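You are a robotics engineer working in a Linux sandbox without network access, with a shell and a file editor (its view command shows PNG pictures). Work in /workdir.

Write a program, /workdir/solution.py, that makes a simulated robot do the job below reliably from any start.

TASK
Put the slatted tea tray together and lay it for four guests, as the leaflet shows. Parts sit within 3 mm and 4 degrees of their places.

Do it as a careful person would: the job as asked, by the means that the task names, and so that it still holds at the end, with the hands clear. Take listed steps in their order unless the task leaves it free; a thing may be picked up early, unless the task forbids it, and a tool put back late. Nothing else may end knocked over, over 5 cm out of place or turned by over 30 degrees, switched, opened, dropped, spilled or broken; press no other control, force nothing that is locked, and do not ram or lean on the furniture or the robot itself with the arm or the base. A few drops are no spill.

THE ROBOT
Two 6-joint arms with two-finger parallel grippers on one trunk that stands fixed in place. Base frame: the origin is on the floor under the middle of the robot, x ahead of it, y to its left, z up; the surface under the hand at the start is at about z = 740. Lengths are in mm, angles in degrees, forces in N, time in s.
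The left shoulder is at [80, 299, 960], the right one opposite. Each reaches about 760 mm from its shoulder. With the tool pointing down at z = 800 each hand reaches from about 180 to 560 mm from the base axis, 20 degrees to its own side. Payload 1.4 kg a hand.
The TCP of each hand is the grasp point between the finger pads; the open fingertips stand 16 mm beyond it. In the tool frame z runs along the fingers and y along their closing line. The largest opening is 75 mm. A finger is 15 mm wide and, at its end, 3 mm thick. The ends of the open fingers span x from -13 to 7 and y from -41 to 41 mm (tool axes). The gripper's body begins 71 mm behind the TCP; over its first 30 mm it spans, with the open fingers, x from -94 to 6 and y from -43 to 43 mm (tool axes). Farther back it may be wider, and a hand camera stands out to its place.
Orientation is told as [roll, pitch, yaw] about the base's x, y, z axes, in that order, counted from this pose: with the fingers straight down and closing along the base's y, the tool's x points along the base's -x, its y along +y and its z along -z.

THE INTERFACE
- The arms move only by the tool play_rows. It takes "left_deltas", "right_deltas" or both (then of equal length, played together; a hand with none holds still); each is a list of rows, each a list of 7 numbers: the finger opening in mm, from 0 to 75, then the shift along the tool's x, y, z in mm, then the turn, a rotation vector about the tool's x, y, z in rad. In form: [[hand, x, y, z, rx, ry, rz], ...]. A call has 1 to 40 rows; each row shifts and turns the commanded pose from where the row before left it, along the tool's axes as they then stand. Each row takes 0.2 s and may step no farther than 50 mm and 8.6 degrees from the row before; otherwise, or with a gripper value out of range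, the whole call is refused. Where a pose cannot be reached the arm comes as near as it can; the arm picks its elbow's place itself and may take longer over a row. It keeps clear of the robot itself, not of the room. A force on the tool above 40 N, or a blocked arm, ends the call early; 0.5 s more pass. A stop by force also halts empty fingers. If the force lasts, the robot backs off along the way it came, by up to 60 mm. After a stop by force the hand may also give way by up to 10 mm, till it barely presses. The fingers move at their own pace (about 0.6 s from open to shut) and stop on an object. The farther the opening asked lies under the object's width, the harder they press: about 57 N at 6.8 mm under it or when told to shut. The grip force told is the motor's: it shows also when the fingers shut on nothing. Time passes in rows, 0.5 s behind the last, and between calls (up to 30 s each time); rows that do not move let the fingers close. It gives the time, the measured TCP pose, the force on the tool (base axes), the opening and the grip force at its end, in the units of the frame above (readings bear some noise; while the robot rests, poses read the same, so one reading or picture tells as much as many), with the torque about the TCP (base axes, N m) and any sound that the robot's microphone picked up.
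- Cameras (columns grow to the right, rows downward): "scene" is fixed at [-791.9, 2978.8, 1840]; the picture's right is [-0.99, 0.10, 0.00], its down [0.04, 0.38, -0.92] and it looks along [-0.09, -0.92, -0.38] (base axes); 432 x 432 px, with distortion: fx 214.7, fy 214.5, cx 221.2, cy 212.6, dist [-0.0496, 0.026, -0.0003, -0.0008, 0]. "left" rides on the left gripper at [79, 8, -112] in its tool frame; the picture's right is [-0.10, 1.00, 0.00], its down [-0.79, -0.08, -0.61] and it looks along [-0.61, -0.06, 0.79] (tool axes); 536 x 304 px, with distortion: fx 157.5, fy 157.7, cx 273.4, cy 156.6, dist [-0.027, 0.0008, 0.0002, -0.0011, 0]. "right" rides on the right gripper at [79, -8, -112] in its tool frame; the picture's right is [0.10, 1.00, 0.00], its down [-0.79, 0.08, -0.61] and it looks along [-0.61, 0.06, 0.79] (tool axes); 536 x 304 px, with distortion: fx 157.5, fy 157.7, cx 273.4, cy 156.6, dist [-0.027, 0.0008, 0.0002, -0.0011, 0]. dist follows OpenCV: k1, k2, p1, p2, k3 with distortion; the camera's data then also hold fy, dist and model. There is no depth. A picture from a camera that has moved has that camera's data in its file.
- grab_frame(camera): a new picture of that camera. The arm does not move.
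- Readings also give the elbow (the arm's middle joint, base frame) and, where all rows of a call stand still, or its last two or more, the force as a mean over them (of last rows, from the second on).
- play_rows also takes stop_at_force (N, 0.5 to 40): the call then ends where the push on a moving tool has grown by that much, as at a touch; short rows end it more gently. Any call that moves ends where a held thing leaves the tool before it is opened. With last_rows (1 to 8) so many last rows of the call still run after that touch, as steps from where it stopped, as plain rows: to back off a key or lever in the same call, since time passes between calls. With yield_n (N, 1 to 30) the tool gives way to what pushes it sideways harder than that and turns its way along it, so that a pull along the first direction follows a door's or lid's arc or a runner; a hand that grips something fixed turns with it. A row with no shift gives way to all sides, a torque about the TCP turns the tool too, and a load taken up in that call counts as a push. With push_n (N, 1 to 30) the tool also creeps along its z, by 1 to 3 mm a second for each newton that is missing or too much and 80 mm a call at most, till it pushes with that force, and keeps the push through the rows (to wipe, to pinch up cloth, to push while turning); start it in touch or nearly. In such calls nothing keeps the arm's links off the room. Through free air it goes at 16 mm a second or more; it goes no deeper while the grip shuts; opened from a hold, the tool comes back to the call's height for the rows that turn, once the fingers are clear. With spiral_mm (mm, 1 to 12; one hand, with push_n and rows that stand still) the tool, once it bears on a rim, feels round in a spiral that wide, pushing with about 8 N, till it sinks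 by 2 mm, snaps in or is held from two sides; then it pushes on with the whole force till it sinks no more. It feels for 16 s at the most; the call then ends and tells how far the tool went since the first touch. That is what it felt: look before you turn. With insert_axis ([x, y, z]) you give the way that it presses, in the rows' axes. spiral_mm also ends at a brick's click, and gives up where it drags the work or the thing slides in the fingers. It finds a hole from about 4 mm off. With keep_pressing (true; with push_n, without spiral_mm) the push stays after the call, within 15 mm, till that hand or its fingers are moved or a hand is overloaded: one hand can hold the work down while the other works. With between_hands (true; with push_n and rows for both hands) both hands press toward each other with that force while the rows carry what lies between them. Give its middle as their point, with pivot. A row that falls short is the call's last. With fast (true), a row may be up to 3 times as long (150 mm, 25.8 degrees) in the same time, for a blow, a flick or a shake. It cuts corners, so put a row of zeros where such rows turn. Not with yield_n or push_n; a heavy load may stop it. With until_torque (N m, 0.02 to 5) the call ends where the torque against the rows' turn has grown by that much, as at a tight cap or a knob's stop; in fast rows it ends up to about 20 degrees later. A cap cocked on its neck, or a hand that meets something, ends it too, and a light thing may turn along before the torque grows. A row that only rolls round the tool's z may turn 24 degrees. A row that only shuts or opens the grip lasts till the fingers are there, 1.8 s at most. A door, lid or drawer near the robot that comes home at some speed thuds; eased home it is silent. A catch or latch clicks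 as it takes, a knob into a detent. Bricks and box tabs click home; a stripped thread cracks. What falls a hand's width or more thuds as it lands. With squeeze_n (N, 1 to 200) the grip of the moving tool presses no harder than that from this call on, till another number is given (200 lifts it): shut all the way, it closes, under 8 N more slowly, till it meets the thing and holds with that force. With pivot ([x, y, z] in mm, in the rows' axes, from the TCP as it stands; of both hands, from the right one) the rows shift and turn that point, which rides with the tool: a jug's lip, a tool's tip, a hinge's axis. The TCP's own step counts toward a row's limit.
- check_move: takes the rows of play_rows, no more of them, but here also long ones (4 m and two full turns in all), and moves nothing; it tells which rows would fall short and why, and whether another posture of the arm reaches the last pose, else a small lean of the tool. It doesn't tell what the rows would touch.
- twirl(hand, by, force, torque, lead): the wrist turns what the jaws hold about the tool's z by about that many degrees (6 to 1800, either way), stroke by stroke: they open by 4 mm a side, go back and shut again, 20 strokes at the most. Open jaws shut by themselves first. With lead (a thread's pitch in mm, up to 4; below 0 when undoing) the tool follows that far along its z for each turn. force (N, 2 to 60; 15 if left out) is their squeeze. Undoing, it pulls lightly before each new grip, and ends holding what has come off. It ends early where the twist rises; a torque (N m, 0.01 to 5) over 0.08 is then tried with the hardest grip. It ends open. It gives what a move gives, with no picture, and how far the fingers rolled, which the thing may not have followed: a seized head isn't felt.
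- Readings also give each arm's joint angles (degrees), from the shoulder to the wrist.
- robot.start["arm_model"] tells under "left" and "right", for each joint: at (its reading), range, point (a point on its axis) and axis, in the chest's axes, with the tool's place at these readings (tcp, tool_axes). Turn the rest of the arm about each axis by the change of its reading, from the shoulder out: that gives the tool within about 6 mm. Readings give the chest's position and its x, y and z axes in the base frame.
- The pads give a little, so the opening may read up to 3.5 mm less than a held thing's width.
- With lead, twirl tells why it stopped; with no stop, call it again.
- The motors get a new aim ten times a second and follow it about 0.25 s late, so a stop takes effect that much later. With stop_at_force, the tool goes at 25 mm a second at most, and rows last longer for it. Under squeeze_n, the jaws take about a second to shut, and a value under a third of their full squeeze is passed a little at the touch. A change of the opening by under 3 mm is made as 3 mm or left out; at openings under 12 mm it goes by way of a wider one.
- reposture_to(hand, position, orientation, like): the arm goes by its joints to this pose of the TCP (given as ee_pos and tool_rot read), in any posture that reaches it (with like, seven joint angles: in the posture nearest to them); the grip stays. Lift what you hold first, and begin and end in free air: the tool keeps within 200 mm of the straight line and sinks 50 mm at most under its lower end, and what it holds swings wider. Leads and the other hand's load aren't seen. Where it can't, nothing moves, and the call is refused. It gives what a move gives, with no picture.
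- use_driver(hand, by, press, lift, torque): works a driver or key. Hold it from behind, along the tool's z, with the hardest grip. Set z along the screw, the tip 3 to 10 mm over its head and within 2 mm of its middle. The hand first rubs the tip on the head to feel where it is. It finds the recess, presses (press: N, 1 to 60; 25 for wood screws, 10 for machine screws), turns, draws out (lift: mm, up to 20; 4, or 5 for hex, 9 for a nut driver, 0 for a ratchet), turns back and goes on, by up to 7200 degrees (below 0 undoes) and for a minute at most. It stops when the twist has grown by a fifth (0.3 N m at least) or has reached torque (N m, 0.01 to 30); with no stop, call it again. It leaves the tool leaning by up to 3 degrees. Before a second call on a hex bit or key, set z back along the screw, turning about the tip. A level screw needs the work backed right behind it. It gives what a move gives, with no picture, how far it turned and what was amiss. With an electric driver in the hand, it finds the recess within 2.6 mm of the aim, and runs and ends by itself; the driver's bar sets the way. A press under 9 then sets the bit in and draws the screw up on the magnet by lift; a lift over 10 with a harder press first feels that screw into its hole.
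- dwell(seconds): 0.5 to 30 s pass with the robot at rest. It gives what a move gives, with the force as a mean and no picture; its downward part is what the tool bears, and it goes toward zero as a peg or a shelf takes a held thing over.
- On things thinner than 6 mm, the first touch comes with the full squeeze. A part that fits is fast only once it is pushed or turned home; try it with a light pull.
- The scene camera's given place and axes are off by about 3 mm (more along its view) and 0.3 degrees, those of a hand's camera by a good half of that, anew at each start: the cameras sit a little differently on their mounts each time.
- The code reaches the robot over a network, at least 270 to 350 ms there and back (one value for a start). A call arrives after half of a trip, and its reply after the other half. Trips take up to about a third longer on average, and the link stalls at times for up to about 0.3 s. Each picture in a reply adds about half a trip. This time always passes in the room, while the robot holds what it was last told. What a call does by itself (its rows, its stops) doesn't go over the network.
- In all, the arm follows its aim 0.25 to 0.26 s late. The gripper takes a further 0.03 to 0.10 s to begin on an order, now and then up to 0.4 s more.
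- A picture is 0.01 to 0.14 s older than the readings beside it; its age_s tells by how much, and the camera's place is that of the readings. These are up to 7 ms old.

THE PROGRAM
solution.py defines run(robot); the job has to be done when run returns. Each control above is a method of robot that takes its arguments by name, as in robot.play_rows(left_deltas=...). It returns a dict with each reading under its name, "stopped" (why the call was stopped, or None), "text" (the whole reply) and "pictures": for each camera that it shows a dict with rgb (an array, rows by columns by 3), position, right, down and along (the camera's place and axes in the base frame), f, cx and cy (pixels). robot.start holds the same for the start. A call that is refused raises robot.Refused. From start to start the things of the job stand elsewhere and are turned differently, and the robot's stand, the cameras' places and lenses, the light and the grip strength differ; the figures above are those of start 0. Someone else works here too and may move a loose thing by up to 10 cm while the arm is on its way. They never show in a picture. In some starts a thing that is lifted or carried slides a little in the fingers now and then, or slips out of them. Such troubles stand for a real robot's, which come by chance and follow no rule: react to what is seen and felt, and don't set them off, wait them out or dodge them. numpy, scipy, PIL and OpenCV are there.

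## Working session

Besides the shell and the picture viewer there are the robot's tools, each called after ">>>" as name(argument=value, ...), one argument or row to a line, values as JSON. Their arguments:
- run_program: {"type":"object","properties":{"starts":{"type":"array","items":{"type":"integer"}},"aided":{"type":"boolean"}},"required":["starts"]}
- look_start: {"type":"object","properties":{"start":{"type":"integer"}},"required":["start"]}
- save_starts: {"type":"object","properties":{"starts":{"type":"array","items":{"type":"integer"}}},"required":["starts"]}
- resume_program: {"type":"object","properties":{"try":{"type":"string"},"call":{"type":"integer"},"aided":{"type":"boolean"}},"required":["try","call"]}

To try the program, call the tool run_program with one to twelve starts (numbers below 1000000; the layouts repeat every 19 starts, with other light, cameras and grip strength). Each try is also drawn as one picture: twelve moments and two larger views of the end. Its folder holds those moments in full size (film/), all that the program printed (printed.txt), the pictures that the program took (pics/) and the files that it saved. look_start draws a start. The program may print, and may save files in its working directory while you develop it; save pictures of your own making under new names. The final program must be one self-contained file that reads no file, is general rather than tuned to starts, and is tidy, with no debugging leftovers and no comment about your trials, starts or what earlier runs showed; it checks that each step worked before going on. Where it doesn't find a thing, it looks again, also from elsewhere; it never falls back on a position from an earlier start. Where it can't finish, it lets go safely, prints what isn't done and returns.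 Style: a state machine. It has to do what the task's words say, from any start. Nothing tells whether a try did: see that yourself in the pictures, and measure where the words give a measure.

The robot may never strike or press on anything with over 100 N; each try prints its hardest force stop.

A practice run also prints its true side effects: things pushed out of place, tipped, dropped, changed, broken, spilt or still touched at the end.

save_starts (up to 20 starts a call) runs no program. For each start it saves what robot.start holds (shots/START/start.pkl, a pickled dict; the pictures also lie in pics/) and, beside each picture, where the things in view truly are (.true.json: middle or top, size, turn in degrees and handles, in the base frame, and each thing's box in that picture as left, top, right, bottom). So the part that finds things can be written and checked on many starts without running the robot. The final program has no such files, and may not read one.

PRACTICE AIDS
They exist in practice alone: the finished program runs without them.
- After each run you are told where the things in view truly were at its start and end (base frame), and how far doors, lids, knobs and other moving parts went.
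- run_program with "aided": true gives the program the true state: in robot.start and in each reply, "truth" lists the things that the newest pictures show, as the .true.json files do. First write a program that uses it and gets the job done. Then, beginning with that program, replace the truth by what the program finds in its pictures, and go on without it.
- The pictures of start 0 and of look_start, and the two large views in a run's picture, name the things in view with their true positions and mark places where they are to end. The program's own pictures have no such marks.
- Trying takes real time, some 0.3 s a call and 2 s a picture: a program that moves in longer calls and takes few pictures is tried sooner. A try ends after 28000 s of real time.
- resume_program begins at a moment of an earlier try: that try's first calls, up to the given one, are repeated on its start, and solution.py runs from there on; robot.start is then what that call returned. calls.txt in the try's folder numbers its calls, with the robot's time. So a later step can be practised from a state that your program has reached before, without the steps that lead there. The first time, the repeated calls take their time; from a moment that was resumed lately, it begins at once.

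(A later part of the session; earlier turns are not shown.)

```bash
cd /workdir; wc -l src/*; cat src/a_geometry.py src/b_shapes.py
```

```text
    99 src/a_geometry.py
   335 src/b_shapes.py
   242 src/c_vision.py
   213 src/d_arm.py
   421 src/e_world.py
   310 src/f_planner.py
   366 src/g_job.py
    69 src/z_dev.py
  2055 total
"""Put the slatted tea tray together and lay it for four guests.

The hand cameras keep a model of the table up to date by fitting the parts' outlines to each picture; the same fit
calibrates the arms. A planner picks arm and grasp for each part, and a state machine works through the leaflet.
Lengths are in mm, angles in degrees, poses are 4 x 4 matrices in the base frame.
"""
from itertools import combinations, permutations, product
from typing import NamedTuple

import cv2
import numpy as np
from scipy.spatial.transform import Rotation

TABLE = 740.0
UP = np.array([0.0, 0.0, 1.0])


# ---------------------------------------------------------------------------------------------------------- geometry

def turn(axis, degrees):
    """Rotation matrices about a coordinate axis."""
    angle = np.radians(degrees)
    j, k = (axis + 1) % 3, (axis + 2) % 3
    R = np.zeros(np.shape(angle) + (3, 3))
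    R[..., axis, axis] = 1
    R[..., j, j] = R[..., k, k] = np.cos(angle)
    R[..., k, j] = np.sin(angle)
    R[..., j, k] = -np.sin(angle)
    return R


def pose(position=(0, 0, 0), R=np.eye(3)):
    position = np.asarray(position, float)
    T = np.zeros(np.broadcast_shapes(position.shape[:-1], R.shape[:-2]) + (4, 4))
    T[..., :3, :3], T[..., :3, 3], T[..., 3, 3] = R, position, 1
    return T


def flat(x, y, z, yaw=0.0):
    return pose(np.stack(np.broadcast_arrays(x, y, z), -1), turn(2, yaw))


def inverse(T):
    R = np.swapaxes(T[..., :3, :3], -1, -2)
    return pose(-(R @ T[..., :3, 3:])[..., 0], R)


def apply(T, points):
    return points @ np.swapaxes(T[..., :3, :3], -1, -2) + T[..., None, :3, 3]


def raised(T, height):
    return flat(0, 0, height) @ T


def nudge(x):
    """The pose made by a shift and a rotation vector."""
    return pose(x[:3], Rotation.from_rotvec(np.array(x[3:], float), degrees=True).as_matrix())


def difference(A, B):
    """Shift and rotation vector that lead from pose A to pose B, in A's axes."""
    D = inverse(A) @ B
    return np.r_[D[:3, 3], Rotation.from_matrix(D[:3, :3]).as_rotvec(degrees=True)]


def heading(T):
    return np.degrees(np.arctan2(T[..., 1, 0] - T[..., 0, 1], T[..., 0, 0] + T[..., 1, 1]))


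def lean(T):
    return np.degrees(np.arccos(np.clip(T[..., 2, 2], -1, 1)))


def upright(T):
    return flat(*T[:3, 3], heading(T))


def wrap(angle, period=360.0):
    return (angle + period / 2) % period - period / 2


def length(v):
    return np.sqrt((v * v).sum(-1))


def unit(v):
    return v / (length(v)[..., None] + 1e-12)


def resample(corners, step):
    """Points at even distances along a polyline, and its direction there."""
    corners = np.array(corners, float)
    run = np.r_[0, np.cumsum(length(np.diff(corners, axis=0)))]
    n = max(1, round(run[-1] / step))
    at = (np.arange(n) + 0.5) * run[-1] / n
    before, here, after = (np.stack([np.interp(at + d, run, c) for c in corners.T], -1) for d in (-step, 0, step))
    return here, unit(after - before)


# ------------------------------------------------------------------------------------------------------------ shapes
# An edge is a row of: point, tangent, outward direction, and colour weights under which inside is brighter than outside.

POINT, TANGENT, OUTWARD, CONTRAST = slice(0, 3), slice(3, 6), slice(6, 9), slice(9, 12)
YELLOW, SHADED_YELLOW, DARK_RED, STEEL = (0.4, 0.7, -0.7), (-0.3, 1.3, -1.15), (-0.3, -0.9, 0.7), (-0.6, 0.0, 0.9)
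CLAY, PALE, GREEN, BRIGHT, DARK = (1.1, -1.5, 0.1), (0.0, 0.3, 0.5), (-1.0, 0.7, 0.3), (0.25, 0.25, 0.25), (-0.3, -0.3, -0.3)
COLOUR = {YELLOW: "yellow", DARK_RED: "red", STEEL: "grey", CLAY: "red", GREEN: "green", DARK: "grey"}


def edges(points, tangents, outward, contrast):
    return np.hstack(np.broadcast_arrays(points, tangents, np.array(outward, float), np.array(contrast, float)))


def line(a, b, outward, contrast, step=5.0):
    return edges(*resample([a, b], step), outward, contrast)


def rectangle(x, y, z, contrast, corner=2.0, step=5.0):
    return np.vstack([line((corner - x, s * y, z), (x - corner, s * y, z), (0, s, 0), contrast, step) for s in (-1, 1)]
                     + [line((s * x, corner - y, z), (s * x, y - corner, z), (s, 0, 0), contrast, step) for s in (-1, 1)])


def facing(E, eye):
    return ((eye - E[:, POINT]) * E[:, OUTWARD]).sum(1) > 0


def loop(radius, z, n=40):
    """Points and tangents round the z axis; the radius is a number or a function of the angle."""
    def at(angle):
        r = radius(wrap(angle)) if callable(radius) else radius
        return np.c_[r * np.cos(np.radians(angle)), r * np.sin(np.radians(angle)), np.full(n, z)]
    angle = np.arange(n) * 360.0 / n
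    return at(angle), unit(at(angle + 1) - at(angle - 1))


def tube(curve, thickness, eye, side, contrast):
    """One side of the outline of a round bar that follows a curve; on a loop, side 1 is the outer one."""
    points, tangents = curve
    outward = side * unit(np.cross(tangents, eye - points))
    return edges(points + outward * np.reshape(thickness, (-1, 1)), tangents, outward, contrast)


def outer_edge(ring, thickness, eye, contrast):
    """The outer side of a level loop, seen from above or from below."""
    return tube(ring, thickness, eye, 1 if eye[2] > ring[0][0, 2] else -1, contrast)


def box_distance(P, middle, half):
    d = np.abs(P - middle) - half
    return length(np.maximum(d, 0)) + np.minimum(d.max(-1), 0)


class Lathe:
    """A solid of revolution, given as (radius, height) from the bottom up."""

    def __init__(self, *profile):
        self.r, self.z = np.array(profile, float).T
        self.samples, along = resample(profile, 1.0)
        self.normals = np.c_[along[:, 1], -along[:, 0]]
        self.foot = loop(np.interp(2, self.z, self.r), 2, 28)

    def distance(self, P):
        slope = np.interp(P[..., 2], self.samples[:, 1], np.maximum(self.normals[:, 0], 0.6))
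        side = (length(P[..., :2]) - np.interp(P[..., 2], self.z, self.r)) * slope
        ends = np.maximum(P[..., 2] - self.z[-1], self.z[0] - P[..., 2])
        return np.hypot(np.maximum(side, 0), np.maximum(ends, 0)) + np.minimum(np.maximum(side, ends), 0)

    def outline(self, eye, contrast, step=3.5):
        (r, z), (nr, nz) = self.samples.T, self.normals.T
        cosine = (nr * r + nz * (z - eye[2])) / (nr * length(eye[:2]) + 1e-9)
        seen = (np.abs(cosine) < 0.985) & (z > 3)
        rows = [outer_edge(self.foot, 0, eye, contrast) if eye[2] < 0.45 * length(eye) else np.zeros((0, 12))]
        for side in (-1, 1) if seen.sum() > 2 else ():
            angle = np.arctan2(eye[1], eye[0]) + side * np.arccos(cosine[seen])
            ring = np.c_[np.cos(angle), np.sin(angle)]
            points, normals = np.c_[ring * r[seen, None], z[seen]], np.c_[ring * nr[seen, None], nz[seen]]
            run = np.r_[0, np.cumsum(length(np.diff(points, axis=0)))]
            keep = np.unique(run // step, return_index=True)[1]
            rows.append(edges(points, unit(np.cross(normals, eye - points)), normals, contrast)[keep])
        return np.vstack(rows)


class Shape:
    """A kind of part, standing on z = 0. Its period is the turn after which it looks the same (0: any turn), its waist
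    the height of the middle of what one sees of it, its skin a grid of points on its upper side and its surface a cloud
    all round it. In its place it may cover the rim of another kind."""
    count, period, covers, most_lean = 1, 0, (), 180

    def __init__(self):
        x, y = (np.linspace(-h, h, int(h / 0.75) + 1) for h in self.half)
        skin = np.stack(np.meshgrid(x, y, self.height + 1.0), -1).reshape(-1, 3)
        falling = np.arange(len(skin))
        while len(falling):
            gap = self.distance(skin[falling])
            falling = falling[(gap > 0.3) & (skin[falling, 2] > 0)]
            skin[falling, 2] -= np.maximum(0.25, 0.8 * self.distance(skin[falling]))
        self.skin = skin[skin[:, 2] > 0]
        self.middle = np.array([0, 0, self.height / 2])
        rng = np.random.default_rng(0)
        cloud = self.middle + rng.uniform(-1, 1, (50000, 3)) * (*self.half, self.height / 2)
        self.surface = cloud[np.abs(self.distance(cloud) + 0.5) < 0.7][:4000]
        self.extremes = np.unique(self.surface[(self.surface @ rng.normal(size=(3, 150))).argmax(0)], axis=0)

    def visible_extremes(self, up):
        return self.extremes

    def backs(self, E, eye, T=np.eye(4)):
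        """Which edges the eye sees in front of this shape; T leads from their axes to the shape's."""
        points = apply(T, E[:, POINT] + E[:, OUTWARD])[:, None]
        return self.distance(points + unit(points - eye) * np.arange(5.0, 60, 5)[:, None]).min(1, initial=1.0) < 0

    def rim(self, curve, thickness, eye):
        E = outer_edge(curve, thickness, eye, self.contrast)
        own = self.backs(E, eye)
        E[own, POINT] -= 0.35 * E[own, OUTWARD]
        E[own, CONTRAST] = BRIGHT
        return E[~own | self.opens_to(eye)]

    def opens_to(self, eye):
        return eye[2] - self.height > 0.15 * length(eye)

    def flanks(self, E, eye):
        return E[~self.backs(E, eye)]


class Frame(Shape):
    name, half, height, waist, period, contrast = "frame", (136, 88), 48, 24, 180, DARK_RED
    inner, ledge, ledge_top, floor = (120.3, 80.4), 69.5, 36.0, 7.8

    def __init__(self):
        super().__init__()
        ledges = [line((x - 14, s * self.ledge, self.ledge_top), (x + 14, s * self.ledge, self.ledge_top), (0, s, 0), BRIGHT, 9)
                  for x in range(-100, 101, 40) for s in (-1, 1)]
        inner = np.vstack([rectangle(*self.inner, self.height - 0.4, BRIGHT, 4, 7), *ledges])
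        inner[:, OUTWARD] *= -1
        self.brinks = np.vstack([inner, rectangle(135.8, 88.2, self.height - 0.4, BRIGHT, 4, 9)])

    def distance(self, P):
        block = box_distance(P, (0, 0, self.height / 2), (*self.half, self.height / 2))
        well = box_distance(P, (0, 0, self.floor + 500), (self.inner[0], self.ledge, 500))
        pockets = box_distance(P, (0, 0, self.ledge_top + 500), (*self.inner, 500))
        return np.maximum(block, -np.minimum(well, pockets))

    def outline(self, eye, up):
        """The border against the table, and the edges at which a light top meets a dark wall."""
        top, foot = (rectangle(135.6, 88.1, z, self.contrast, 4, 7) for z in (self.height - 0.4, 0.4))
        brinks = self.brinks[(unit(eye - self.brinks[:, POINT]) * self.brinks[:, OUTWARD]).sum(1) > 0.15]
        return np.vstack([top[~facing(top, eye)], foot[facing(foot, eye)], brinks])


class Pan(Shape):
    name, half, height, waist, period, contrast = "drip pan", (117, 67), 25, 20, 180, STEEL
    wall, fin, most_lean = 22.5, (29.0, 3.0), 35

    def distance(self, P):
        walls = box_distance(P[..., :2], 0, self.half) + 0.3 * (self.wall - P[..., 2])
        shell = np.maximum(np.maximum(walls, np.abs(P[..., 2] - self.wall / 2) - self.wall / 2), np.minimum(-walls, P[..., 2]) - 2)
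        return np.minimum(shell, box_distance(P, (0, 0, self.height / 2), (*self.fin, self.height / 2)))

    def outline(self, eye, up):
        return rectangle(*self.half, self.wall, self.contrast, 14, 6)


class Slat(Shape):
    name, half, height, waist, period, contrast, count, covers = "slat", (15, 79), 12, 11, 180, YELLOW, 6, Frame
    most_lean = 110

    def distance(self, P):
        return box_distance(P, (0, 0, self.height / 2), (*self.half, self.height / 2))

    def visible_extremes(self, up):
        """Only the face that is turned up stands out from the table."""
        top = np.array(list(product((-15, 15), (-79, 79), (12,))))
        side = np.array(list(product((15,), (-79, 79), (0, 12)))) * np.where((1, 0, 0), np.sign(up), 1)[:, None]
        return np.where((np.abs(up[:, 0]) > up[:, 2])[:, None, None], side, top)

    def outline(self, eye, up):
        if abs(up[0]) > up[2]:
            R, E = turn(1, 90 * np.sign(up[0])), rectangle(5.9, 78.9, 15, self.contrast, 2, 5.5)
            return edges(E[:, POINT] @ R.T + self.middle, E[:, TANGENT] @ R.T, E[:, OUTWARD] @ R.T, self.contrast)
        E = rectangle(14.85, 78.9, self.height, self.contrast, 2, 5.5)
        shaded = E[(E[:, POINT][:, 1] * np.sign(eye[1]) < -78) & (length(eye) < 220)]
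        shaded[:, CONTRAST] = SHADED_YELLOW
        return np.vstack([E, shaded])


class Teapot(Shape):
    name, half, height, waist, period, contrast = "teapot", (59, 29), 57, 27, 360, CLAY
    body = Lathe((17, 0), (24, 6), (27.7, 13), (28.8, 20), (28, 30), (23.7, 43), (19.8, 53), (19.5, 57))
    spout = resample([(25.8, 0, 22), (36, 0, 25), (43.1, 0, 33.9), (47.3, 0, 45.4), (54.2, 0, 54.6)], 3.5)
    handle = resample([(-22.7, 0, 42.8), (-34, 0, 47.5), (-46, 0, 45.7), (-52, 0, 35), (-48.5, 0, 25), (-40.2, 0, 17.6),
                       (-27.5, 0, 15)], 3.5)
    bars = ((spout, np.linspace(6.5, 3.2, len(spout[0]))), (handle, np.full(len(handle[0]), 3.2)))
    mouth = loop(17.9, 56.4, 28)

    def distance(self, P):
        d = self.body.distance(P)
        for (points, _), thickness in self.bars:
            d = np.minimum(d, (length(P[..., None, :] - points[::2]) - thickness[::2]).min(-1))
        return d

    def outline(self, eye, up):
        bars = [tube(curve, thickness, eye, side, CLAY) for curve, thickness in self.bars for side in (-1, 1)]
        border = self.flanks(np.vstack([self.body.outline(eye, CLAY), outer_edge(self.mouth, 1.3, eye, CLAY), *bars]), eye)
        return np.vstack([border, tube(self.mouth, 1.3, eye, -1, (0.7, 0, 0))]) if self.opens_to(eye) else border


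class Pitcher(Shape):
    name, half, height, waist, period, contrast = "pitcher", (32, 28), 66, 36, 360, GREEN
    body = Lathe((19, 0), (22.4, 6), (26.6, 14), (28.1, 22), (26.9, 34), (25.5, 48), (24.6, 57), (25.5, 66))
    mouth = loop(lambda angle: 24.3 + 6.1 * np.exp(-(angle / 17) ** 2), 66.3, 56)

    def distance(self, P):
        return np.minimum(self.body.distance(P), length(P - (27, 0, 62)) - 4)

    def outline(self, eye, up):
        inner = tube(self.mouth, 1.5, eye, -1, BRIGHT)
        return np.vstack([self.flanks(self.body.outline(eye, GREEN), eye), self.rim(self.mouth, 1.2, eye),
                          inner[(inner[:, POINT][:, :2] @ unit(eye[:2]) > -5) & self.opens_to(eye)]])


class Sieve(Shape):
    name, half, height, waist, contrast, covers, plug = "sieve", (29, 29), 26, 25, STEEL, Pitcher, 14
    body = Lathe((16, 0), (19, 13.5), (27.5, 14.5), (29, 26))
    mouth = loop(28.6, 26.3, 44)

    def distance(self, P):
        return self.body.distance(P)

    def outline(self, eye, up):
        mouth = outer_edge(self.mouth, 0.7, eye, STEEL)
        return mouth if eye[2] > 0 else self.flanks(np.vstack([mouth, self.body.outline(eye, STEEL)]), eye)


class Lid(Shape):
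    name, half, height, waist, contrast, covers, plug = "lid", (21, 21), 29, 11, CLAY, Teapot, 8
    body = Lathe((15.5, 0), (15.5, 8), (21, 8.2), (21, 10.5), (5, 17), (4.5, 18), (6, 21), (6, 26), (4, 29))
    brim, dome = loop(19.9, 8.8, 36), loop(12, 14, 12)[0]

    def distance(self, P):
        return self.body.distance(P)

    def outline(self, eye, up):
        if not self.opens_to(eye):
            return self.flanks(np.vstack([outer_edge(self.brim, 1.2, eye, CLAY), self.body.outline(eye, CLAY)]), eye)
        ray = unit(eye - (0, 0, 23))
        across = unit(np.cross(UP, ray))
        angle = np.radians(np.linspace(-60, 60, 7))[:, None]
        outward = np.cos(angle) * np.cross(across, ray) + np.sin(angle) * across
        return np.vstack([tube(self.brim, 1.2, eye, 1, CLAY), edges((0, 0, 23) + 7 * outward, np.cross(ray, outward), outward, DARK)])


class Cup(Shape):
    name, half, height, waist, contrast, count = "cup", (24, 24), 32, 23, STEEL, 4
    body = Lathe((12.5, 0), (12.5, 3), (16.9, 6), (21, 12), (21.4, 20), (22.7, 27), (24.2, 32))
    mouth = loop(23.1, 32.2, 36)

    def distance(self, P):
        return self.body.distance(P)

    def outline(self, eye, up):
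        return np.vstack([self.flanks(self.body.outline(eye, STEEL), eye), self.rim(self.mouth, 1.2, eye)])


SHAPES = FRAME, PAN, SLAT, TEAPOT, PITCHER, SIEVE, LID, CUP = (
    Frame(), Pan(), Slat(), Teapot(), Pitcher(), Sieve(), Lid(), Cup())


class Gripper:
    """A gripper in its tool frame; the right one mirrors the left. A section is (z, least x, most x, least y, most y)."""
    contrast = DARK

    def __init__(self, sign):
        self.sign = sign

    def solids(self, opening):
        """Both fingers, the rack, the body, the wrist and the camera, each as the corners of a run of sections."""
        h = opening / 2
        finger = np.array([(16, -5, 6.5, h, h + 3), (-10, -23, 6.5, h, h + 7.7), (-51, -53, 6.5, h, h + 25),
                           (-70, -94, 6.5, h, h + 25)])
        solids = [finger, finger * (1, 1, 1, -1, -1), [(-62, -12, 5, h - 35, h), (-75, -12, 5, h - 35, h)],
                  [(-71, -94, 4, -37, 43), (-92, -94, 4, -37, 43), (-135, -76, -12, -32, 32)],
                  [(-135, -80, -8, -36, 36), (-215, -105, 5, -50, 50)],
                  [(-100, 64, 86, -8, 24), (-118, 64, 96, -8, 24), (-145, -10, 80, -16, 24)]]
        return [np.array([[(x0, y0, z), (x1, y0, z), (x1, y1, z), (x0, y1, z)] for z, x0, x1, y0, y1 in solid])
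                * (1, self.sign, 1) for solid in solids]

    def cloud(self, opening):
        """Points all over the surface, denser towards the fingertips."""
        points = []
        for solid in self.solids(opening):
            for a, b in zip(solid, solid[1:]):
                step = 5 if a[0, 2] > 0 else 12 if a[0, 2] > -50 else 22
                for share in np.linspace(0, 1, int(abs(a[0, 2] - b[0, 2]) / step) + 2):
                    ring = a + (b - a) * share
                    points += [np.linspace(p, q, int(length(p - q) / step) + 1, endpoint=False)
                               for p, q in zip(ring, np.roll(ring, -1, 0))]
        return np.unique(np.vstack(points).round(1), axis=0)

    def outline(self, eye, up):
        """What the hand's own camera sees of the wide open gripper."""
        E = np.vstack([line(a, b, outward, DARK, 3.0) for a, b, outward in GRIPPER_EDGES])
        E[:, 1:9:3] *= self.sign
        return E

    def distance(self, P):
        return np.full(P.shape[:-1], np.inf)


GRIPPER_EDGES = (
    ((6.2, -40.8, 14.8), (6.2, -44.7, -7.2), (0, -1, 0)), ((6.2, -46.0, -12.2), (6.2, -62.1, -50.7), (0, -1, 0)),
    ((6.2, 40.9, 14.8), (6.2, 44.8, -7.2), (0, 1, 0)), ((6.2, 46.1, -12.2), (6.2, 60.2, -46.2), (0, 1, 0)),
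    ((6.2, -39.4, 16.3), (6.2, -37.8, 16.3), (0, 0, 1)), ((6.2, 39.8, 16.3), (6.2, 38.2, 16.3), (0, 0, 1)),
    ((-6.8, -36.5, 10.3), (-42.8, -37.1, -39.2), (0, 1, 0)), ((-8.8, 36.9, 6.8), (-32.8, 37.5, -29.2), (0, -1, 0)),
    ((2.2, -63.6, -60.7), (-28.8, -63.4, -60.7), (0, -1, 0)), ((2.2, 62.2, -69.2), (-22.8, 62.1, -69.2), (0, 1, 0)),
    ((6.2, 61.4, -51.2), (6.2, 61.4, -66.2), (0, 1, 0)), ((5.2, 2.3, -65.2), (5.2, 2.6, -71.2), (0, -1, 0)),
    ((5.2, 6.2, -62.2), (5.2, 24.2, -62.1), (0, 0, 1)), ((3.2, -17.8, -71.9), (3.2, 0.2, -71.9), (0, 0, 1)))


def hidden(shape, points, eye, margin):
    """Which points the shape hides from the eye, or nearly so; all are in the shape's own axes."""
    way = eye - points
    way[np.abs(way) < 1e-6] = 1e-6
    low, high = np.r_[-np.array(shape.half), 0] - 2, np.r_[shape.half, shape.height] + 2
    a, b = (low - points) / way, (high - points) / way
    first = np.maximum(np.minimum(a, b).max(1), 3 / length(way))
    last = np.minimum(np.maximum(a, b).min(1), 1)
    hit = np.flatnonzero(first < last)
    share = first[hit, None] + (last - first)[hit, None] * np.linspace(0, 1, 16) ** 1.5
    allowed = np.minimum(margin, 0.15 * share * length(way)[hit, None] - 1.2)
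    result = np.zeros(len(points), bool)
    result[hit] = (shape.distance(points[hit, None] + way[hit, None] * share[..., None]) < allowed).any(1)
    return result
```

```bash
cd /workdir; cat src/c_vision.py
```

```text
# ------------------------------------------------------------------------------------------------------------ vision

WOOD = np.array([128.0, 112.0, 92.0], np.float32)


def chroma(rgb):
    """Redness (against green) and coolness (blue against red) of each pixel."""
    r, g, b = np.moveaxis(np.log(rgb), -1, 0)
    return r - g + 0.85 * (b - g), b - r


class Picture:
    """A hand camera's picture, with its colours balanced on the table's wood and the gripper masked out."""

    def __init__(self, shot, wood):
        self.focal, self.middle = np.array([shot["f"], shot["fy"]]), np.array([shot["cx"], shot["cy"]])
        self.distortion = np.array(shot["dist"], float)
        self.up = np.array([shot[axis][2] for axis in ("right", "down", "along")])
        rgb = shot["rgb"].astype(np.float32)
        self.size = np.array(rgb.shape[1::-1])
        soft = cv2.GaussianBlur(rgb, (0, 0), 1.0) + 2
        redness, coolness = chroma(soft)
        brown = (np.abs(redness + 0.025) < 0.07) & (np.abs(coolness + 0.4) < 0.27)
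        self.wood = np.median(soft[brown], 0) if brown.sum() > 1500 else wood
        self.rgb = cv2.GaussianBlur(rgb, (0, 0), 0.6) * (WOOD / self.wood)
        redness, coolness = chroma(soft / self.wood)
        self.light = soft[..., 1] / self.wood[1]
        self.colours = {"red": (redness > 0.09) & (coolness < 0.45),
                        "yellow": (redness < -0.07) & (coolness < 0.2) & (self.light > 0.9),
                        "green": (redness < -0.15) & (coolness > 0.22),
                        "grey": (np.abs(redness) < 0.09) & (coolness > 0.25),
                        "wood": (np.abs(redness) < 0.06) & (np.abs(coolness) < 0.2) & (self.light > 0.45)}
        self.pale = self.colours["grey"] & (self.light > 1.2)
        self.blind, self.opening, self.mount = np.zeros(rgb.shape[:2], np.uint8), 0.0, np.eye(4)

    def project(self, Q):
        xy = Q[..., :2] / np.maximum(Q[..., 2:], 1.0)
        k1, k2, p1, p2, k3 = self.distortion
        x, y = xy[..., 0], xy[..., 1]
        r2 = np.minimum(x * x + y * y, 8)
        bend = np.stack([2 * p1 * x * y + p2 * (r2 + 2 * x * x), p1 * (r2 + 2 * y * y) + 2 * p2 * x * y], -1)
        return (xy * (1 + r2 * (k1 + r2 * (k2 + r2 * k3)))[..., None] + bend) * self.focal + self.middle

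    def rays(self, pixels):
        rays = np.c_[(pixels - self.middle) / self.focal, np.ones(len(pixels))] * 100
        for _ in range(6):
            rays[:, :2] += (pixels - self.project(rays)) / self.focal * 100
        return unit(rays)

    def paint(self, image, Q, value):
        """Fill the convex hull of points, given in the camera's axes."""
        Q = Q[Q[:, 2] > 10]
        if len(Q) > 2:
            corners = np.clip(self.project(Q), -3000, 3000).round().astype(np.int32)
            cv2.fillConvexPoly(image, cv2.convexHull(corners), value)

    def mask(self, gripper, opening, mount):
        self.opening, self.mount = opening, mount
        for solid in gripper.solids(opening)[:4]:
            for a, b in zip(solid, solid[1:]):
                self.paint(self.blind, apply(inverse(mount), np.vstack([a, b])), 1)
        self.blind = cv2.dilate(self.blind, np.ones((7, 7), np.uint8))

    def lookup(self, image, pixels):
        at = np.clip(pixels.round(), 0, self.size - 1).astype(int)
        return image[at[..., 1], at[..., 0]]

    def shows(self, Q):
        pixels = self.project(Q)
        inside = (Q[:, 2] > 20) & (pixels > 3).all(1) & (pixels < self.size - 4).all(1)
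        x, y, z = apply(self.mount, Q).T
        between_fingers = (np.abs(y) < self.opening / 2 - 1) & (self.opening > 25) & (x > -35) & (z > -45) & (z < 5)
        in_front = (x > 8) & (z < 10) | between_fingers
        return inside & (in_front | (self.lookup(self.blind, pixels) == 0))

    def steps(self, pixels, normals, contrast, reach):
        """The three likeliest colour steps along each normal: their offsets and their heights."""
        offsets = np.arange(-reach - 1, reach + 1.01, 0.5)
        across = pixels[:, None] + offsets[:, None] * normals[:, None]
        along = normals[:, None, ::-1] * (1, -1)
        colours = sum(cv2.remap(self.rgb, (across + k * along).astype(np.float32), None, cv2.INTER_CUBIC,
                                borderMode=cv2.BORDER_REPLICATE) for k in (-1, 0, 1)) / 3
        profile = (colours * contrast[:, None]).sum(2)
        fall = profile[:, :-2] - profile[:, 2:]
        before, here, after = fall[:, :-2], fall[:, 1:-1], fall[:, 2:]
        height = np.where((here >= before) & (here > after) & (here > 2.5), here, 0)
        place = offsets[2:-2] + 0.25 * (before - after) / np.minimum(before - 2 * here + after, -1e-6)
        best = np.argsort(-np.sqrt(height) / (1 + (offsets[2:-2] / reach) ** 2), axis=1)[:, :3]
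        return np.take_along_axis(place * (height > 0), best, 1), np.take_along_axis(height, best, 1)


class Sighting:
    """A shape at a pose in the camera's axes, and how well the picture bears it out."""

    def __init__(self, shape, seen):
        self.shape, self.seen, self.fitted = shape, seen, seen
        self.eye = inverse(seen)[:3, 3]

    def trace(self, picture, others):
        """Keep the edges in view, and find how they move in the picture when the shape moves."""
        E = self.shape.outline(self.eye, picture.up @ self.seen[:3, :3])
        Q = apply(self.seen, E[:, POINT])
        keep = picture.shows(Q)
        if not isinstance(self.shape, Gripper):
            keep &= ~hidden(self.shape, E[:, POINT], self.eye, -0.7)
        for shape, back in others:
            if keep.any():
                keep[keep] = ~hidden(shape, apply(back, Q[keep]), back[:3, 3], 1.5)
            if isinstance(self.shape, shape.covers):
                keep &= shape.distance(apply(back, Q)) > 3.5
            if self.shape is LID and shape is TEAPOT:
                backed = shape.backs(E, back[:3, 3], back @ self.seen) & (E[:, CONTRAST] == CLAY).all(1)
                E[backed, POINT] -= 0.7 * E[backed, OUTWARD]
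                E[backed, CONTRAST] = PALE
        self.share = keep.mean()
        self.edges = E = E[keep]
        Q = apply(self.seen, E[:, POINT])
        self.pixels = picture.project(Q)
        slope = np.stack([picture.project(Q + 0.01 * axis) - self.pixels for axis in self.seen[:3, :3].T], -1) * 100
        along, outward = (slope @ E[:, TANGENT, None])[..., 0], (slope @ E[:, OUTWARD, None])[..., 0]
        self.normals = unit(along[:, ::-1] * (1, -1))
        self.normals *= np.where((self.normals * outward).sum(1) < 0, -1, 1)[:, None]
        self.border = (E[:, CONTRAST] == self.shape.contrast).all(1)
        against_wall = (unit(Q) @ picture.up > -0.3) & picture.lookup(picture.pale, self.pixels + 5 * self.normals)
        E[self.border & against_wall, CONTRAST] = DARK
        self.flow = np.concatenate([slope, np.radians(np.cross(E[:, None, POINT], slope))], -1)
        self.jacobian = (self.normals[:, None] @ self.flow)[:, 0]
        self.weight = np.minimum(1, 1.3 * length(along))

    def judge(self, picture, offset, weight, found):
        """Sum the edges up into what they say about the pose, and into the share that agrees in the worst direction."""
        J = self.jacobian
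        self.information, self.pull = J.T @ (J * weight[:, None]), J.T @ (weight * offset)
        self.amount = self.weight.sum()
        planar = J[:, [0, 1, 5]] * (1, 1, 60 / max(self.shape.half)) if hasattr(self.shape, "half") else J[:, :3]
        whole, agreeing = (planar.T @ (planar * w[:, None]) + 0.3 * np.eye(3) for w in (self.weight, self.weight * found))
        self.support = np.linalg.eigvals(np.linalg.solve(whole, agreeing)).real.min()
        self.agreement = (self.weight * found).sum() / (self.amount + 1e-6)
        colour = picture.colours[COLOUR[self.shape.contrast]]
        inside, outside = (picture.lookup(colour, (self.pixels + d * self.normals)[self.border]) for d in (-2.5, 3))
        self.inside, self.outside = (a.sum() / (len(a) + 1e-6) for a in (inside, outside))
        self.hollow = (self.shape is LID and LID.opens_to(self.eye)
                       and np.median(picture.lookup(picture.light, picture.project(apply(self.seen, LID.dome)))) < 0.33)

    def overlaps(self, other):
        """Whether both take the same patch of the picture for their own."""
        ours, theirs = (cv2.convexHull(s.pixels.astype(np.float32)) for s in (self, other))
        areas = sorted(map(cv2.contourArea, (ours, theirs)))
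        return cv2.intersectConvexConvex(ours, theirs)[0] > 0.45 * areas[1]

    @property
    def good(self):
        return self.amount > 6 and self.support > 0.33 and self.agreement > 0.5 and not self.hollow


def pieces(mask):
    """The patches in a mask, both whole and cut apart at their necks."""
    found = []
    for size, least in ((1, 25), (7, 8), (13, 3), (21, 3)):
        disc = cv2.getStructuringElement(cv2.MORPH_ELLIPSE, (size, size))
        _, labels, stats, middles = cv2.connectedComponentsWithStats(cv2.erode(mask, disc))
        for label in np.flatnonzero(stats[1:, cv2.CC_STAT_AREA] > least) + 1:
            if all(length(middles[label] - middle) > 6 for middle in found):
                found.append(middles[label])
                yield cv2.dilate((labels == label).astype(np.uint8), disc)


def rough_alignment(picture, sightings, covariance):
    """The likely motion that best lays the outlines round patches of their own colour."""
    root = np.linalg.cholesky(covariance + 1e-6 * np.eye(len(covariance)))
    rng, probes = np.random.default_rng(0), []
    stride = 1 + sum(len(s.pixels) for s in sightings) // 250
    for i, s in enumerate(sightings):
        image = cv2.blur(picture.colours[COLOUR[s.shape.contrast]].astype(np.float32), (5, 5))
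        probes.append((image, s.pixels[::stride], s.normals[::stride], s.flow[::stride] @ root[6 * i:6 * i + 6]))
    flow = np.vstack([p[3].reshape(-1, len(root)) for p in probes])
    axes = np.linalg.svd(flow, full_matrices=False)[2][:6].T
    best = np.zeros((1, axes.shape[1]))
    for count, spread in ((1500, 1.0), (600, 0.3), (400, 0.12)):
        tries = np.vstack([best, best[rng.integers(len(best), size=count)] + spread * rng.normal(size=(count, best.shape[1]))])
        score = -0.6 * (tries ** 2).sum(1)
        for image, pixels, normals, flow in probes:
            moved = pixels + np.moveaxis(flow @ axes @ tries.T, -1, 0)
            score += (picture.lookup(image, moved - 2.5 * normals) - picture.lookup(image, moved + 2.5 * normals)).sum(1)
        best = tries[np.argsort(-score)[:12]]
    return root @ axes @ best[0]


def align(picture, guesses, covariance, others=()):
    """Fit outlines to a picture. Guesses and others are (shape, pose in the camera's axes); others only hide things."""
    n = len(guesses)
    x = np.zeros(6 * n)

    def traced():
        sightings = [Sighting(shape, seen @ nudge(x[6 * i:6 * i + 6])) for i, (shape, seen) in enumerate(guesses)]
        backs = [(s.shape, inverse(s.seen)) for s in sightings] + [(shape, inverse(seen)) for shape, seen in others]
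        for i, s in enumerate(sightings):
            s.trace(picture, backs[:i] + backs[i + 1:])
        return sightings, np.concatenate([np.full(len(s.pixels), i) for i, s in enumerate(sightings)])

    sightings, owner = traced()
    if len(owner) < 6:
        for s in sightings:
            s.judge(picture, *np.zeros((3, len(s.pixels))))
        return sightings
    blocks = covariance.reshape(n, 6, n, 6)[np.arange(n), :, np.arange(n)]
    doubt = np.concatenate([np.sqrt(((s.jacobian @ b) * s.jacobian).sum(1)) for s, b in zip(sightings, blocks)])
    if np.median(doubt) > 3:
        x = rough_alignment(picture, sightings, covariance)
        sightings, owner = traced()
    for stage, width in enumerate((np.clip(np.percentile(doubt, 90), 1.5, 3.5), 1.2)):
        if stage:
            sightings, owner = traced()
        if not len(owner):
            break
        J, pixels, normals, density = (np.concatenate([getattr(s, a) for s in sightings])
                                       for a in ("jacobian", "pixels", "normals", "weight"))
        contrast = np.vstack([s.edges[:, CONTRAST] for s in sightings])
        places, heights = picture.steps(pixels, normals, contrast, round(2.5 * width))
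        trust = (heights / (heights + 5)) ** 2 * np.sqrt(heights / (heights.max(1, keepdims=True) + 1e-6))
        full = np.zeros((len(J), n, 6))
        full[np.arange(len(J)), owner] = J
        full, start = full.reshape(len(J), -1), x.copy()
        for blur in np.geomspace(width, 0.7, 9):
            miss = places - (full @ (x - start))[:, None]
            likely = trust / (1 + (miss / blur) ** 2 / 3) ** 3
            offset = (likely * places).sum(1) / (likely.sum(1) + 1e-9)
            weight = density * likely.sum(1) / (likely.sum(1) + 0.15) / blur ** 2
            information = full.T @ (full * weight[:, None])
            x = covariance @ np.linalg.solve(np.eye(6 * n) + information @ covariance,
                                             full.T @ (weight * offset) + information @ start)
    for i, s in enumerate(sightings):
        if not len(owner):
            s.judge(picture, *np.zeros((3, 0)))
            continue
        own = owner == i
        found = ((np.abs(miss[own]) < 0.8 + 0.4 * length(J[own, :3])[:, None]) & (heights[own] > 3)).any(1)
        s.judge(picture, offset[own], weight[own], found)
        s.fitted = s.seen @ nudge((x - start)[6 * i:6 * i + 6])
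    return sightings
```

```bash
cd /workdir; cat src/d_arm.py
```

```text
# -------------------------------------------------------------------------------------------------------------- arms

UPPER_ARM, FOREARM, WRIST, ELBOW_BEND = 264.0, 252.24, 74.2, 13.72
TOOL, DOWN = np.array([44.0, 0.0, 166.1]), np.diag([-1.0, 1.0, -1.0])
LOWEST, HIGHEST = np.array([-148, -88, 2, -88, 2, -118.0]), np.array([173, 118, 175, 88, 178, 118.0])
WIDE_OPEN = 75.0
FRICTION = np.array([0.25, 0.75, 0.4, 0.35, 0.35, 0.4])

# Spread of an arm's errors: joint offsets, sag, slack in the gears, the tool's offset, and what wanders with the posture.
ARM_ERRORS = np.r_[[1.2] * 6, [0.4] * 3, [0.15] * 6, [5] * 3, [3] * 3, [1.5] * 3, [0.4] * 3]
OFFSET, WANDER = slice(15, 21), slice(21, 27)


class Trouble(Exception):
    """A step did not go as planned."""


def from_reading(position, angles):
    return pose(position, Rotation.from_euler("xyz", angles, degrees=True).as_matrix() @ DOWN)


class Hand:
    """One arm. Its pose is where the tool truly is, as far as the pictures have told."""

    def __init__(self, robot, side):
        self.robot, self.side, self.sign = robot, side, 1 if side == "left" else -1
        self.shoulder = np.array([60.0, 300.0 * self.sign, 960.0])
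        self.gripper, self.wood = Gripper(self.sign), WOOD
        self.errors, self.slack, self.travelled = np.zeros(len(ARM_ERRORS)), np.zeros(6), 0.0
        self.bias, self.friction, self.held_up = np.zeros(6), FRICTION.copy(), False
        self.read(robot.start)
        self.aim, self.command, self.opening = self.forward(self.q), self.q, WIDE_OPEN
        shot = robot.start["pictures"][side]
        axes = Rotation.from_matrix(np.c_[shot["right"], shot["down"], shot["along"]]).as_matrix()
        self.mount = inverse(self.forward(self.q)) @ pose(shot["position"], axes)
        self.mount_doubt = np.diag([2.0, 2.0, 2.0, 0.1, 0.1, 0.1]) ** 2

    # ---- kinematics

    def forward(self, q):
        q, s = np.moveaxis(np.asarray(q, float), -1, 0), self.sign
        a, b = np.radians(q[1]), np.radians(q[1] + q[2] - ELBOW_BEND)
        swing = turn(2, -s * q[0])
        pitch = swing @ turn(1, q[1] + q[2] + q[3] - 180)
        R = pitch @ turn(0, s * (q[4] - 90)) @ turn(2, s * q[5]) @ DOWN
        out, up = 20 + UPPER_ARM * np.sin(a) + FOREARM * np.sin(b), UPPER_ARM * np.cos(a) + FOREARM * np.cos(b)
        wrist = self.shoulder + swing[..., 0] * out[..., None] + UP * up[..., None] - WRIST * pitch[..., 2]
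        return pose(wrist + R @ TOOL, R)

    def backward(self, T):
        """Joint angles for a pose, or for the nearest one if it is too far, and their margin to the arm's limits."""
        s, R = self.sign, T[..., :3, :3]
        W = T[..., :3, 3] - R @ TOOL - self.shoulder
        swing = np.degrees(np.arctan2(W[..., 1], W[..., 0]))
        M = turn(2, -swing) @ R @ DOWN
        pitch, roll = np.arctan2(M[..., 0, 2], M[..., 2, 2]), -np.arcsin(np.clip(M[..., 1, 2], -1, 1))
        out, up = length(W[..., :2]) + WRIST * np.sin(pitch) - 20, W[..., 2] + WRIST * np.cos(pitch)
        span = np.hypot(out, up)
        bend = np.arccos(np.clip((span ** 2 - UPPER_ARM ** 2 - FOREARM ** 2) / (2 * UPPER_ARM * FOREARM), -1, 0.985))
        lift = np.arctan2(out, up) - np.arctan2(FOREARM * np.sin(bend), UPPER_ARM + FOREARM * np.cos(bend))
        lift, bend, pitch, roll, spin = np.degrees([lift, bend, pitch, roll, np.arctan2(M[..., 1, 0], M[..., 1, 1])])
        q = np.stack([-s * swing, lift, bend + ELBOW_BEND, pitch + 180 - lift - bend - ELBOW_BEND, 90 + s * roll, s * spin], -1)
        limits = np.minimum(q - LOWEST, HIGHEST - q).min(-1)
        return q, np.minimum(np.minimum(UPPER_ARM + FOREARM - span, limits), (length(W[..., :2]) - 90) / 3)

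    def joint_errors(self, q):
        """How the true joint angles differ from the read ones, per unit of each error."""
        hand = -0.4 * np.sin(np.radians(q[..., 1] + q[..., 2] + q[..., 3] - 180))
        elbow = hand + np.sin(np.radians(q[..., 1] + q[..., 2] - ELBOW_BEND))
        load = np.stack([elbow + 1.5 * np.sin(np.radians(q[..., 1])) - 1.5, elbow - 1, hand], -1)
        table = np.zeros(q.shape + (15,))
        table[..., :6], table[..., 9:] = np.eye(6), np.diag(self.slack)
        table[..., [1, 2, 3], [6, 7, 8]] = load
        return table

    def offset(self):
        return nudge(self.errors[OFFSET] + self.errors[WANDER])

    def pose_at(self, q):
        return self.forward(q + self.joint_errors(q) @ self.errors[:15]) @ self.offset()

    def joints_for(self, T):
        """The readings at which the tool truly has this pose, and the margin to the arm's limits."""
        true, margin = self.backward(T @ inverse(self.offset()))
        q = true - self.joint_errors(true) @ self.errors[:15]
        q = true - self.joint_errors(q) @ self.errors[:15]
        return q, np.minimum(margin, self.backward(self.forward(q))[1])

    @property
    def pose(self):
        return self.pose_at(self.q)

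    @property
    def camera(self):
        return self.pose @ self.mount

    def sensitivity(self):
        """How the tool moves, in its own axes, per unit of each error."""
        here = self.pose
        joints = np.array([difference(here, T) for T in self.pose_at(self.q + 0.01 * np.eye(6))]).T * 100
        return np.hstack([joints @ self.joint_errors(self.q), np.eye(6), np.eye(6)])

    # ---- motion

    def read(self, reply):
        self.q = self.backward(from_reading(reply[self.side + "_ee_pos"], reply[self.side + "_tool_rot"]))[0]
        self.width, self.force = reply[self.side + "_grip_width"], np.array(reply[self.side + "_force"])

    def passed(self, waypoints):
        """Follow the slack in the gears along the joint angles that the arm went through."""
        for step in np.diff(waypoints, axis=0):
            self.slack = np.clip(self.slack + step / 0.15, -1, 1)
            self.travelled += length(step)

    def anchor(self, q):
        """Make the commanded pose known again by sending the arm, joint by joint, to these readings."""
        T, before = self.forward(q), self.q
        position, angles = T[:3, 3].round(1), Rotation.from_matrix(T[:3, :3] @ DOWN).as_euler("xyz", degrees=True).round(1)
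        try:
            self.read(self.robot.reposture_to(hand=self.side, position=position.tolist(), orientation=angles.tolist(),
                                              like=np.insert(q, 2, 0).tolist()))
            self.aim, self.command = from_reading(position, angles), q
        except self.robot.Refused:
            self.aim, self.command = self.forward(self.q), self.q
        self.passed([before, self.q])

    def rows(self, commands):
        """Rows that lead through joint commands, rounded as the robot rounds them."""
        for T in self.forward(commands):
            step = difference(self.aim, T)
            for left in range(int(max(length(step[:3]) / 45, length(step[3:]) / 8)) + 1, 0, -1):
                step = difference(self.aim, T) / left
                shift, twist = step[:3].round(1), np.radians(step[3:]).round(3)
                self.aim = self.aim @ nudge(np.r_[shift, np.degrees(twist)])
                yield [float(self.opening), *shift.tolist(), *twist.tolist()]

    def play(self, commands, **options):
        """Play joint commands; a stop loses the commanded pose."""
        rows = list(self.rows(commands))
        self.command = commands[-1]
        for first in range(0, len(rows), 40):
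            try:
                reply = self.robot.play_rows(**{self.side + "_deltas": rows[first:first + 40]}, **options)
                self.read(reply)
                stopped = reply["stopped"] or "out of reach" in reply["text"] and "a pose was out of reach"
            except self.robot.Refused as refusal:
                stopped = refusal
            if stopped:
                self.anchor(self.q)
                raise Trouble(f"the {self.side} arm was stopped: {stopped}")

    def follow(self, waypoints, speed=150.0, learn=True):
        """Go through joint readings, leading each joint by what it lags behind in its direction of travel. A nearly
        straight elbow has to move slowly, or the forearm swings past its aim."""
        way = np.vstack([self.q, waypoints])
        poses = self.forward(way)
        steps = np.array([difference(a, b) for a, b in zip(poses, poses[1:])])
        elbow = np.abs(np.diff(90 / (np.maximum(way[:, 2] - ELBOW_BEND, 5) + 3)))
        spans = np.maximum.reduce([length(steps[:, :3]) / speed, length(steps[:, 3:]) / min(speed / 4, 30), elbow])
        time = np.r_[0, np.cumsum(spans + 1e-6)]
        ticks = np.linspace(0, time[-1], int(time[-1] / 0.2) + 2)
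        way = np.stack([np.interp(ticks, time, joint) for joint in way.T], -1)
        commands, direction, mark, lag = [], np.zeros(6), way[0], self.q - self.command
        for q in way[1:]:
            moving = np.abs(q - mark) > 0.05
            direction, mark = np.where(moving, np.sign(q - mark), direction), np.where(moving, q, mark)
            lag = np.where(direction == 0, lag, self.bias - direction * self.friction)
            commands.append(q - lag)
        self.play(commands + commands[-1:])
        self.passed([*way[:-1], self.q])
        self.held_up = self.forward(self.q)[2, 3] - poses[-1, 2, 3] > 8
        if learn and not self.held_up:
            surprise = (self.q - way[-1]) * (direction != 0) / max(1, np.abs(self.q - way[-1]).max())
            self.bias += np.where(np.abs(way - way[0]).max(0) > 5, 0.5, 0.4) * surprise
            self.friction = (self.friction - 0.2 * surprise * direction).clip(0.4 * FRICTION, 1.8 * FRICTION)

    def shift(self, T, speed=50.0, learn=True):
        """Move the tool straight to a pose near by."""
        here = self.pose
        step = difference(here, T)
        self.follow([self.joints_for(here @ nudge(step * share))[0] for share in (0.25, 0.5, 0.75, 1)], speed, learn)

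    def rise(self, height, speed=70.0):
        self.shift(raised(self.pose, height), speed)

    def back_off(self, height):
        """Rise after a stop. A stretched arm reads forces that are not there, so it is drawn in by its joints."""
        if self.q[2] > 45:
            self.rise(height, 40)
        else:
            inward = unit((self.shoulder - self.pose[:3, 3]) * (1, 1, 0))
            self.anchor(self.joints_for(pose(height * (UP + 0.15 * inward)) @ self.pose)[0])

    def fingers(self, opening, **options):
        self.opening = opening
        self.play([self.command] * 3, **options)

    def picture(self, shot=None):
        """Take a picture; while the fingers are wide open, their outline tells where the camera sits."""
        picture = Picture(shot or self.robot.grab_frame(camera=self.side)["pictures"][self.side], self.wood)
        self.wood = picture.wood
        if self.width > WIDE_OPEN - 0.7 and self.mount_doubt[0, 0] > 0.015:
            guess = inverse(self.mount)
            sighting, = align(picture, [(self.gripper, guess)], self.mount_doubt + np.diag([1, 1, 1, 0, 0, 0]))
            if sighting.agreement > 0.6:
                doubt = np.linalg.inv(sighting.information) + np.diag([0.2, 0.2, 0.2, 0.1, 0.1, 0.1]) ** 2
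                gain = self.mount_doubt @ np.linalg.inv(self.mount_doubt + doubt)
                self.mount = inverse(guess @ nudge(gain @ difference(guess, sighting.fitted)))
                self.mount_doubt -= gain @ self.mount_doubt
        picture.mask(self.gripper, self.width, self.mount)
        return picture
```

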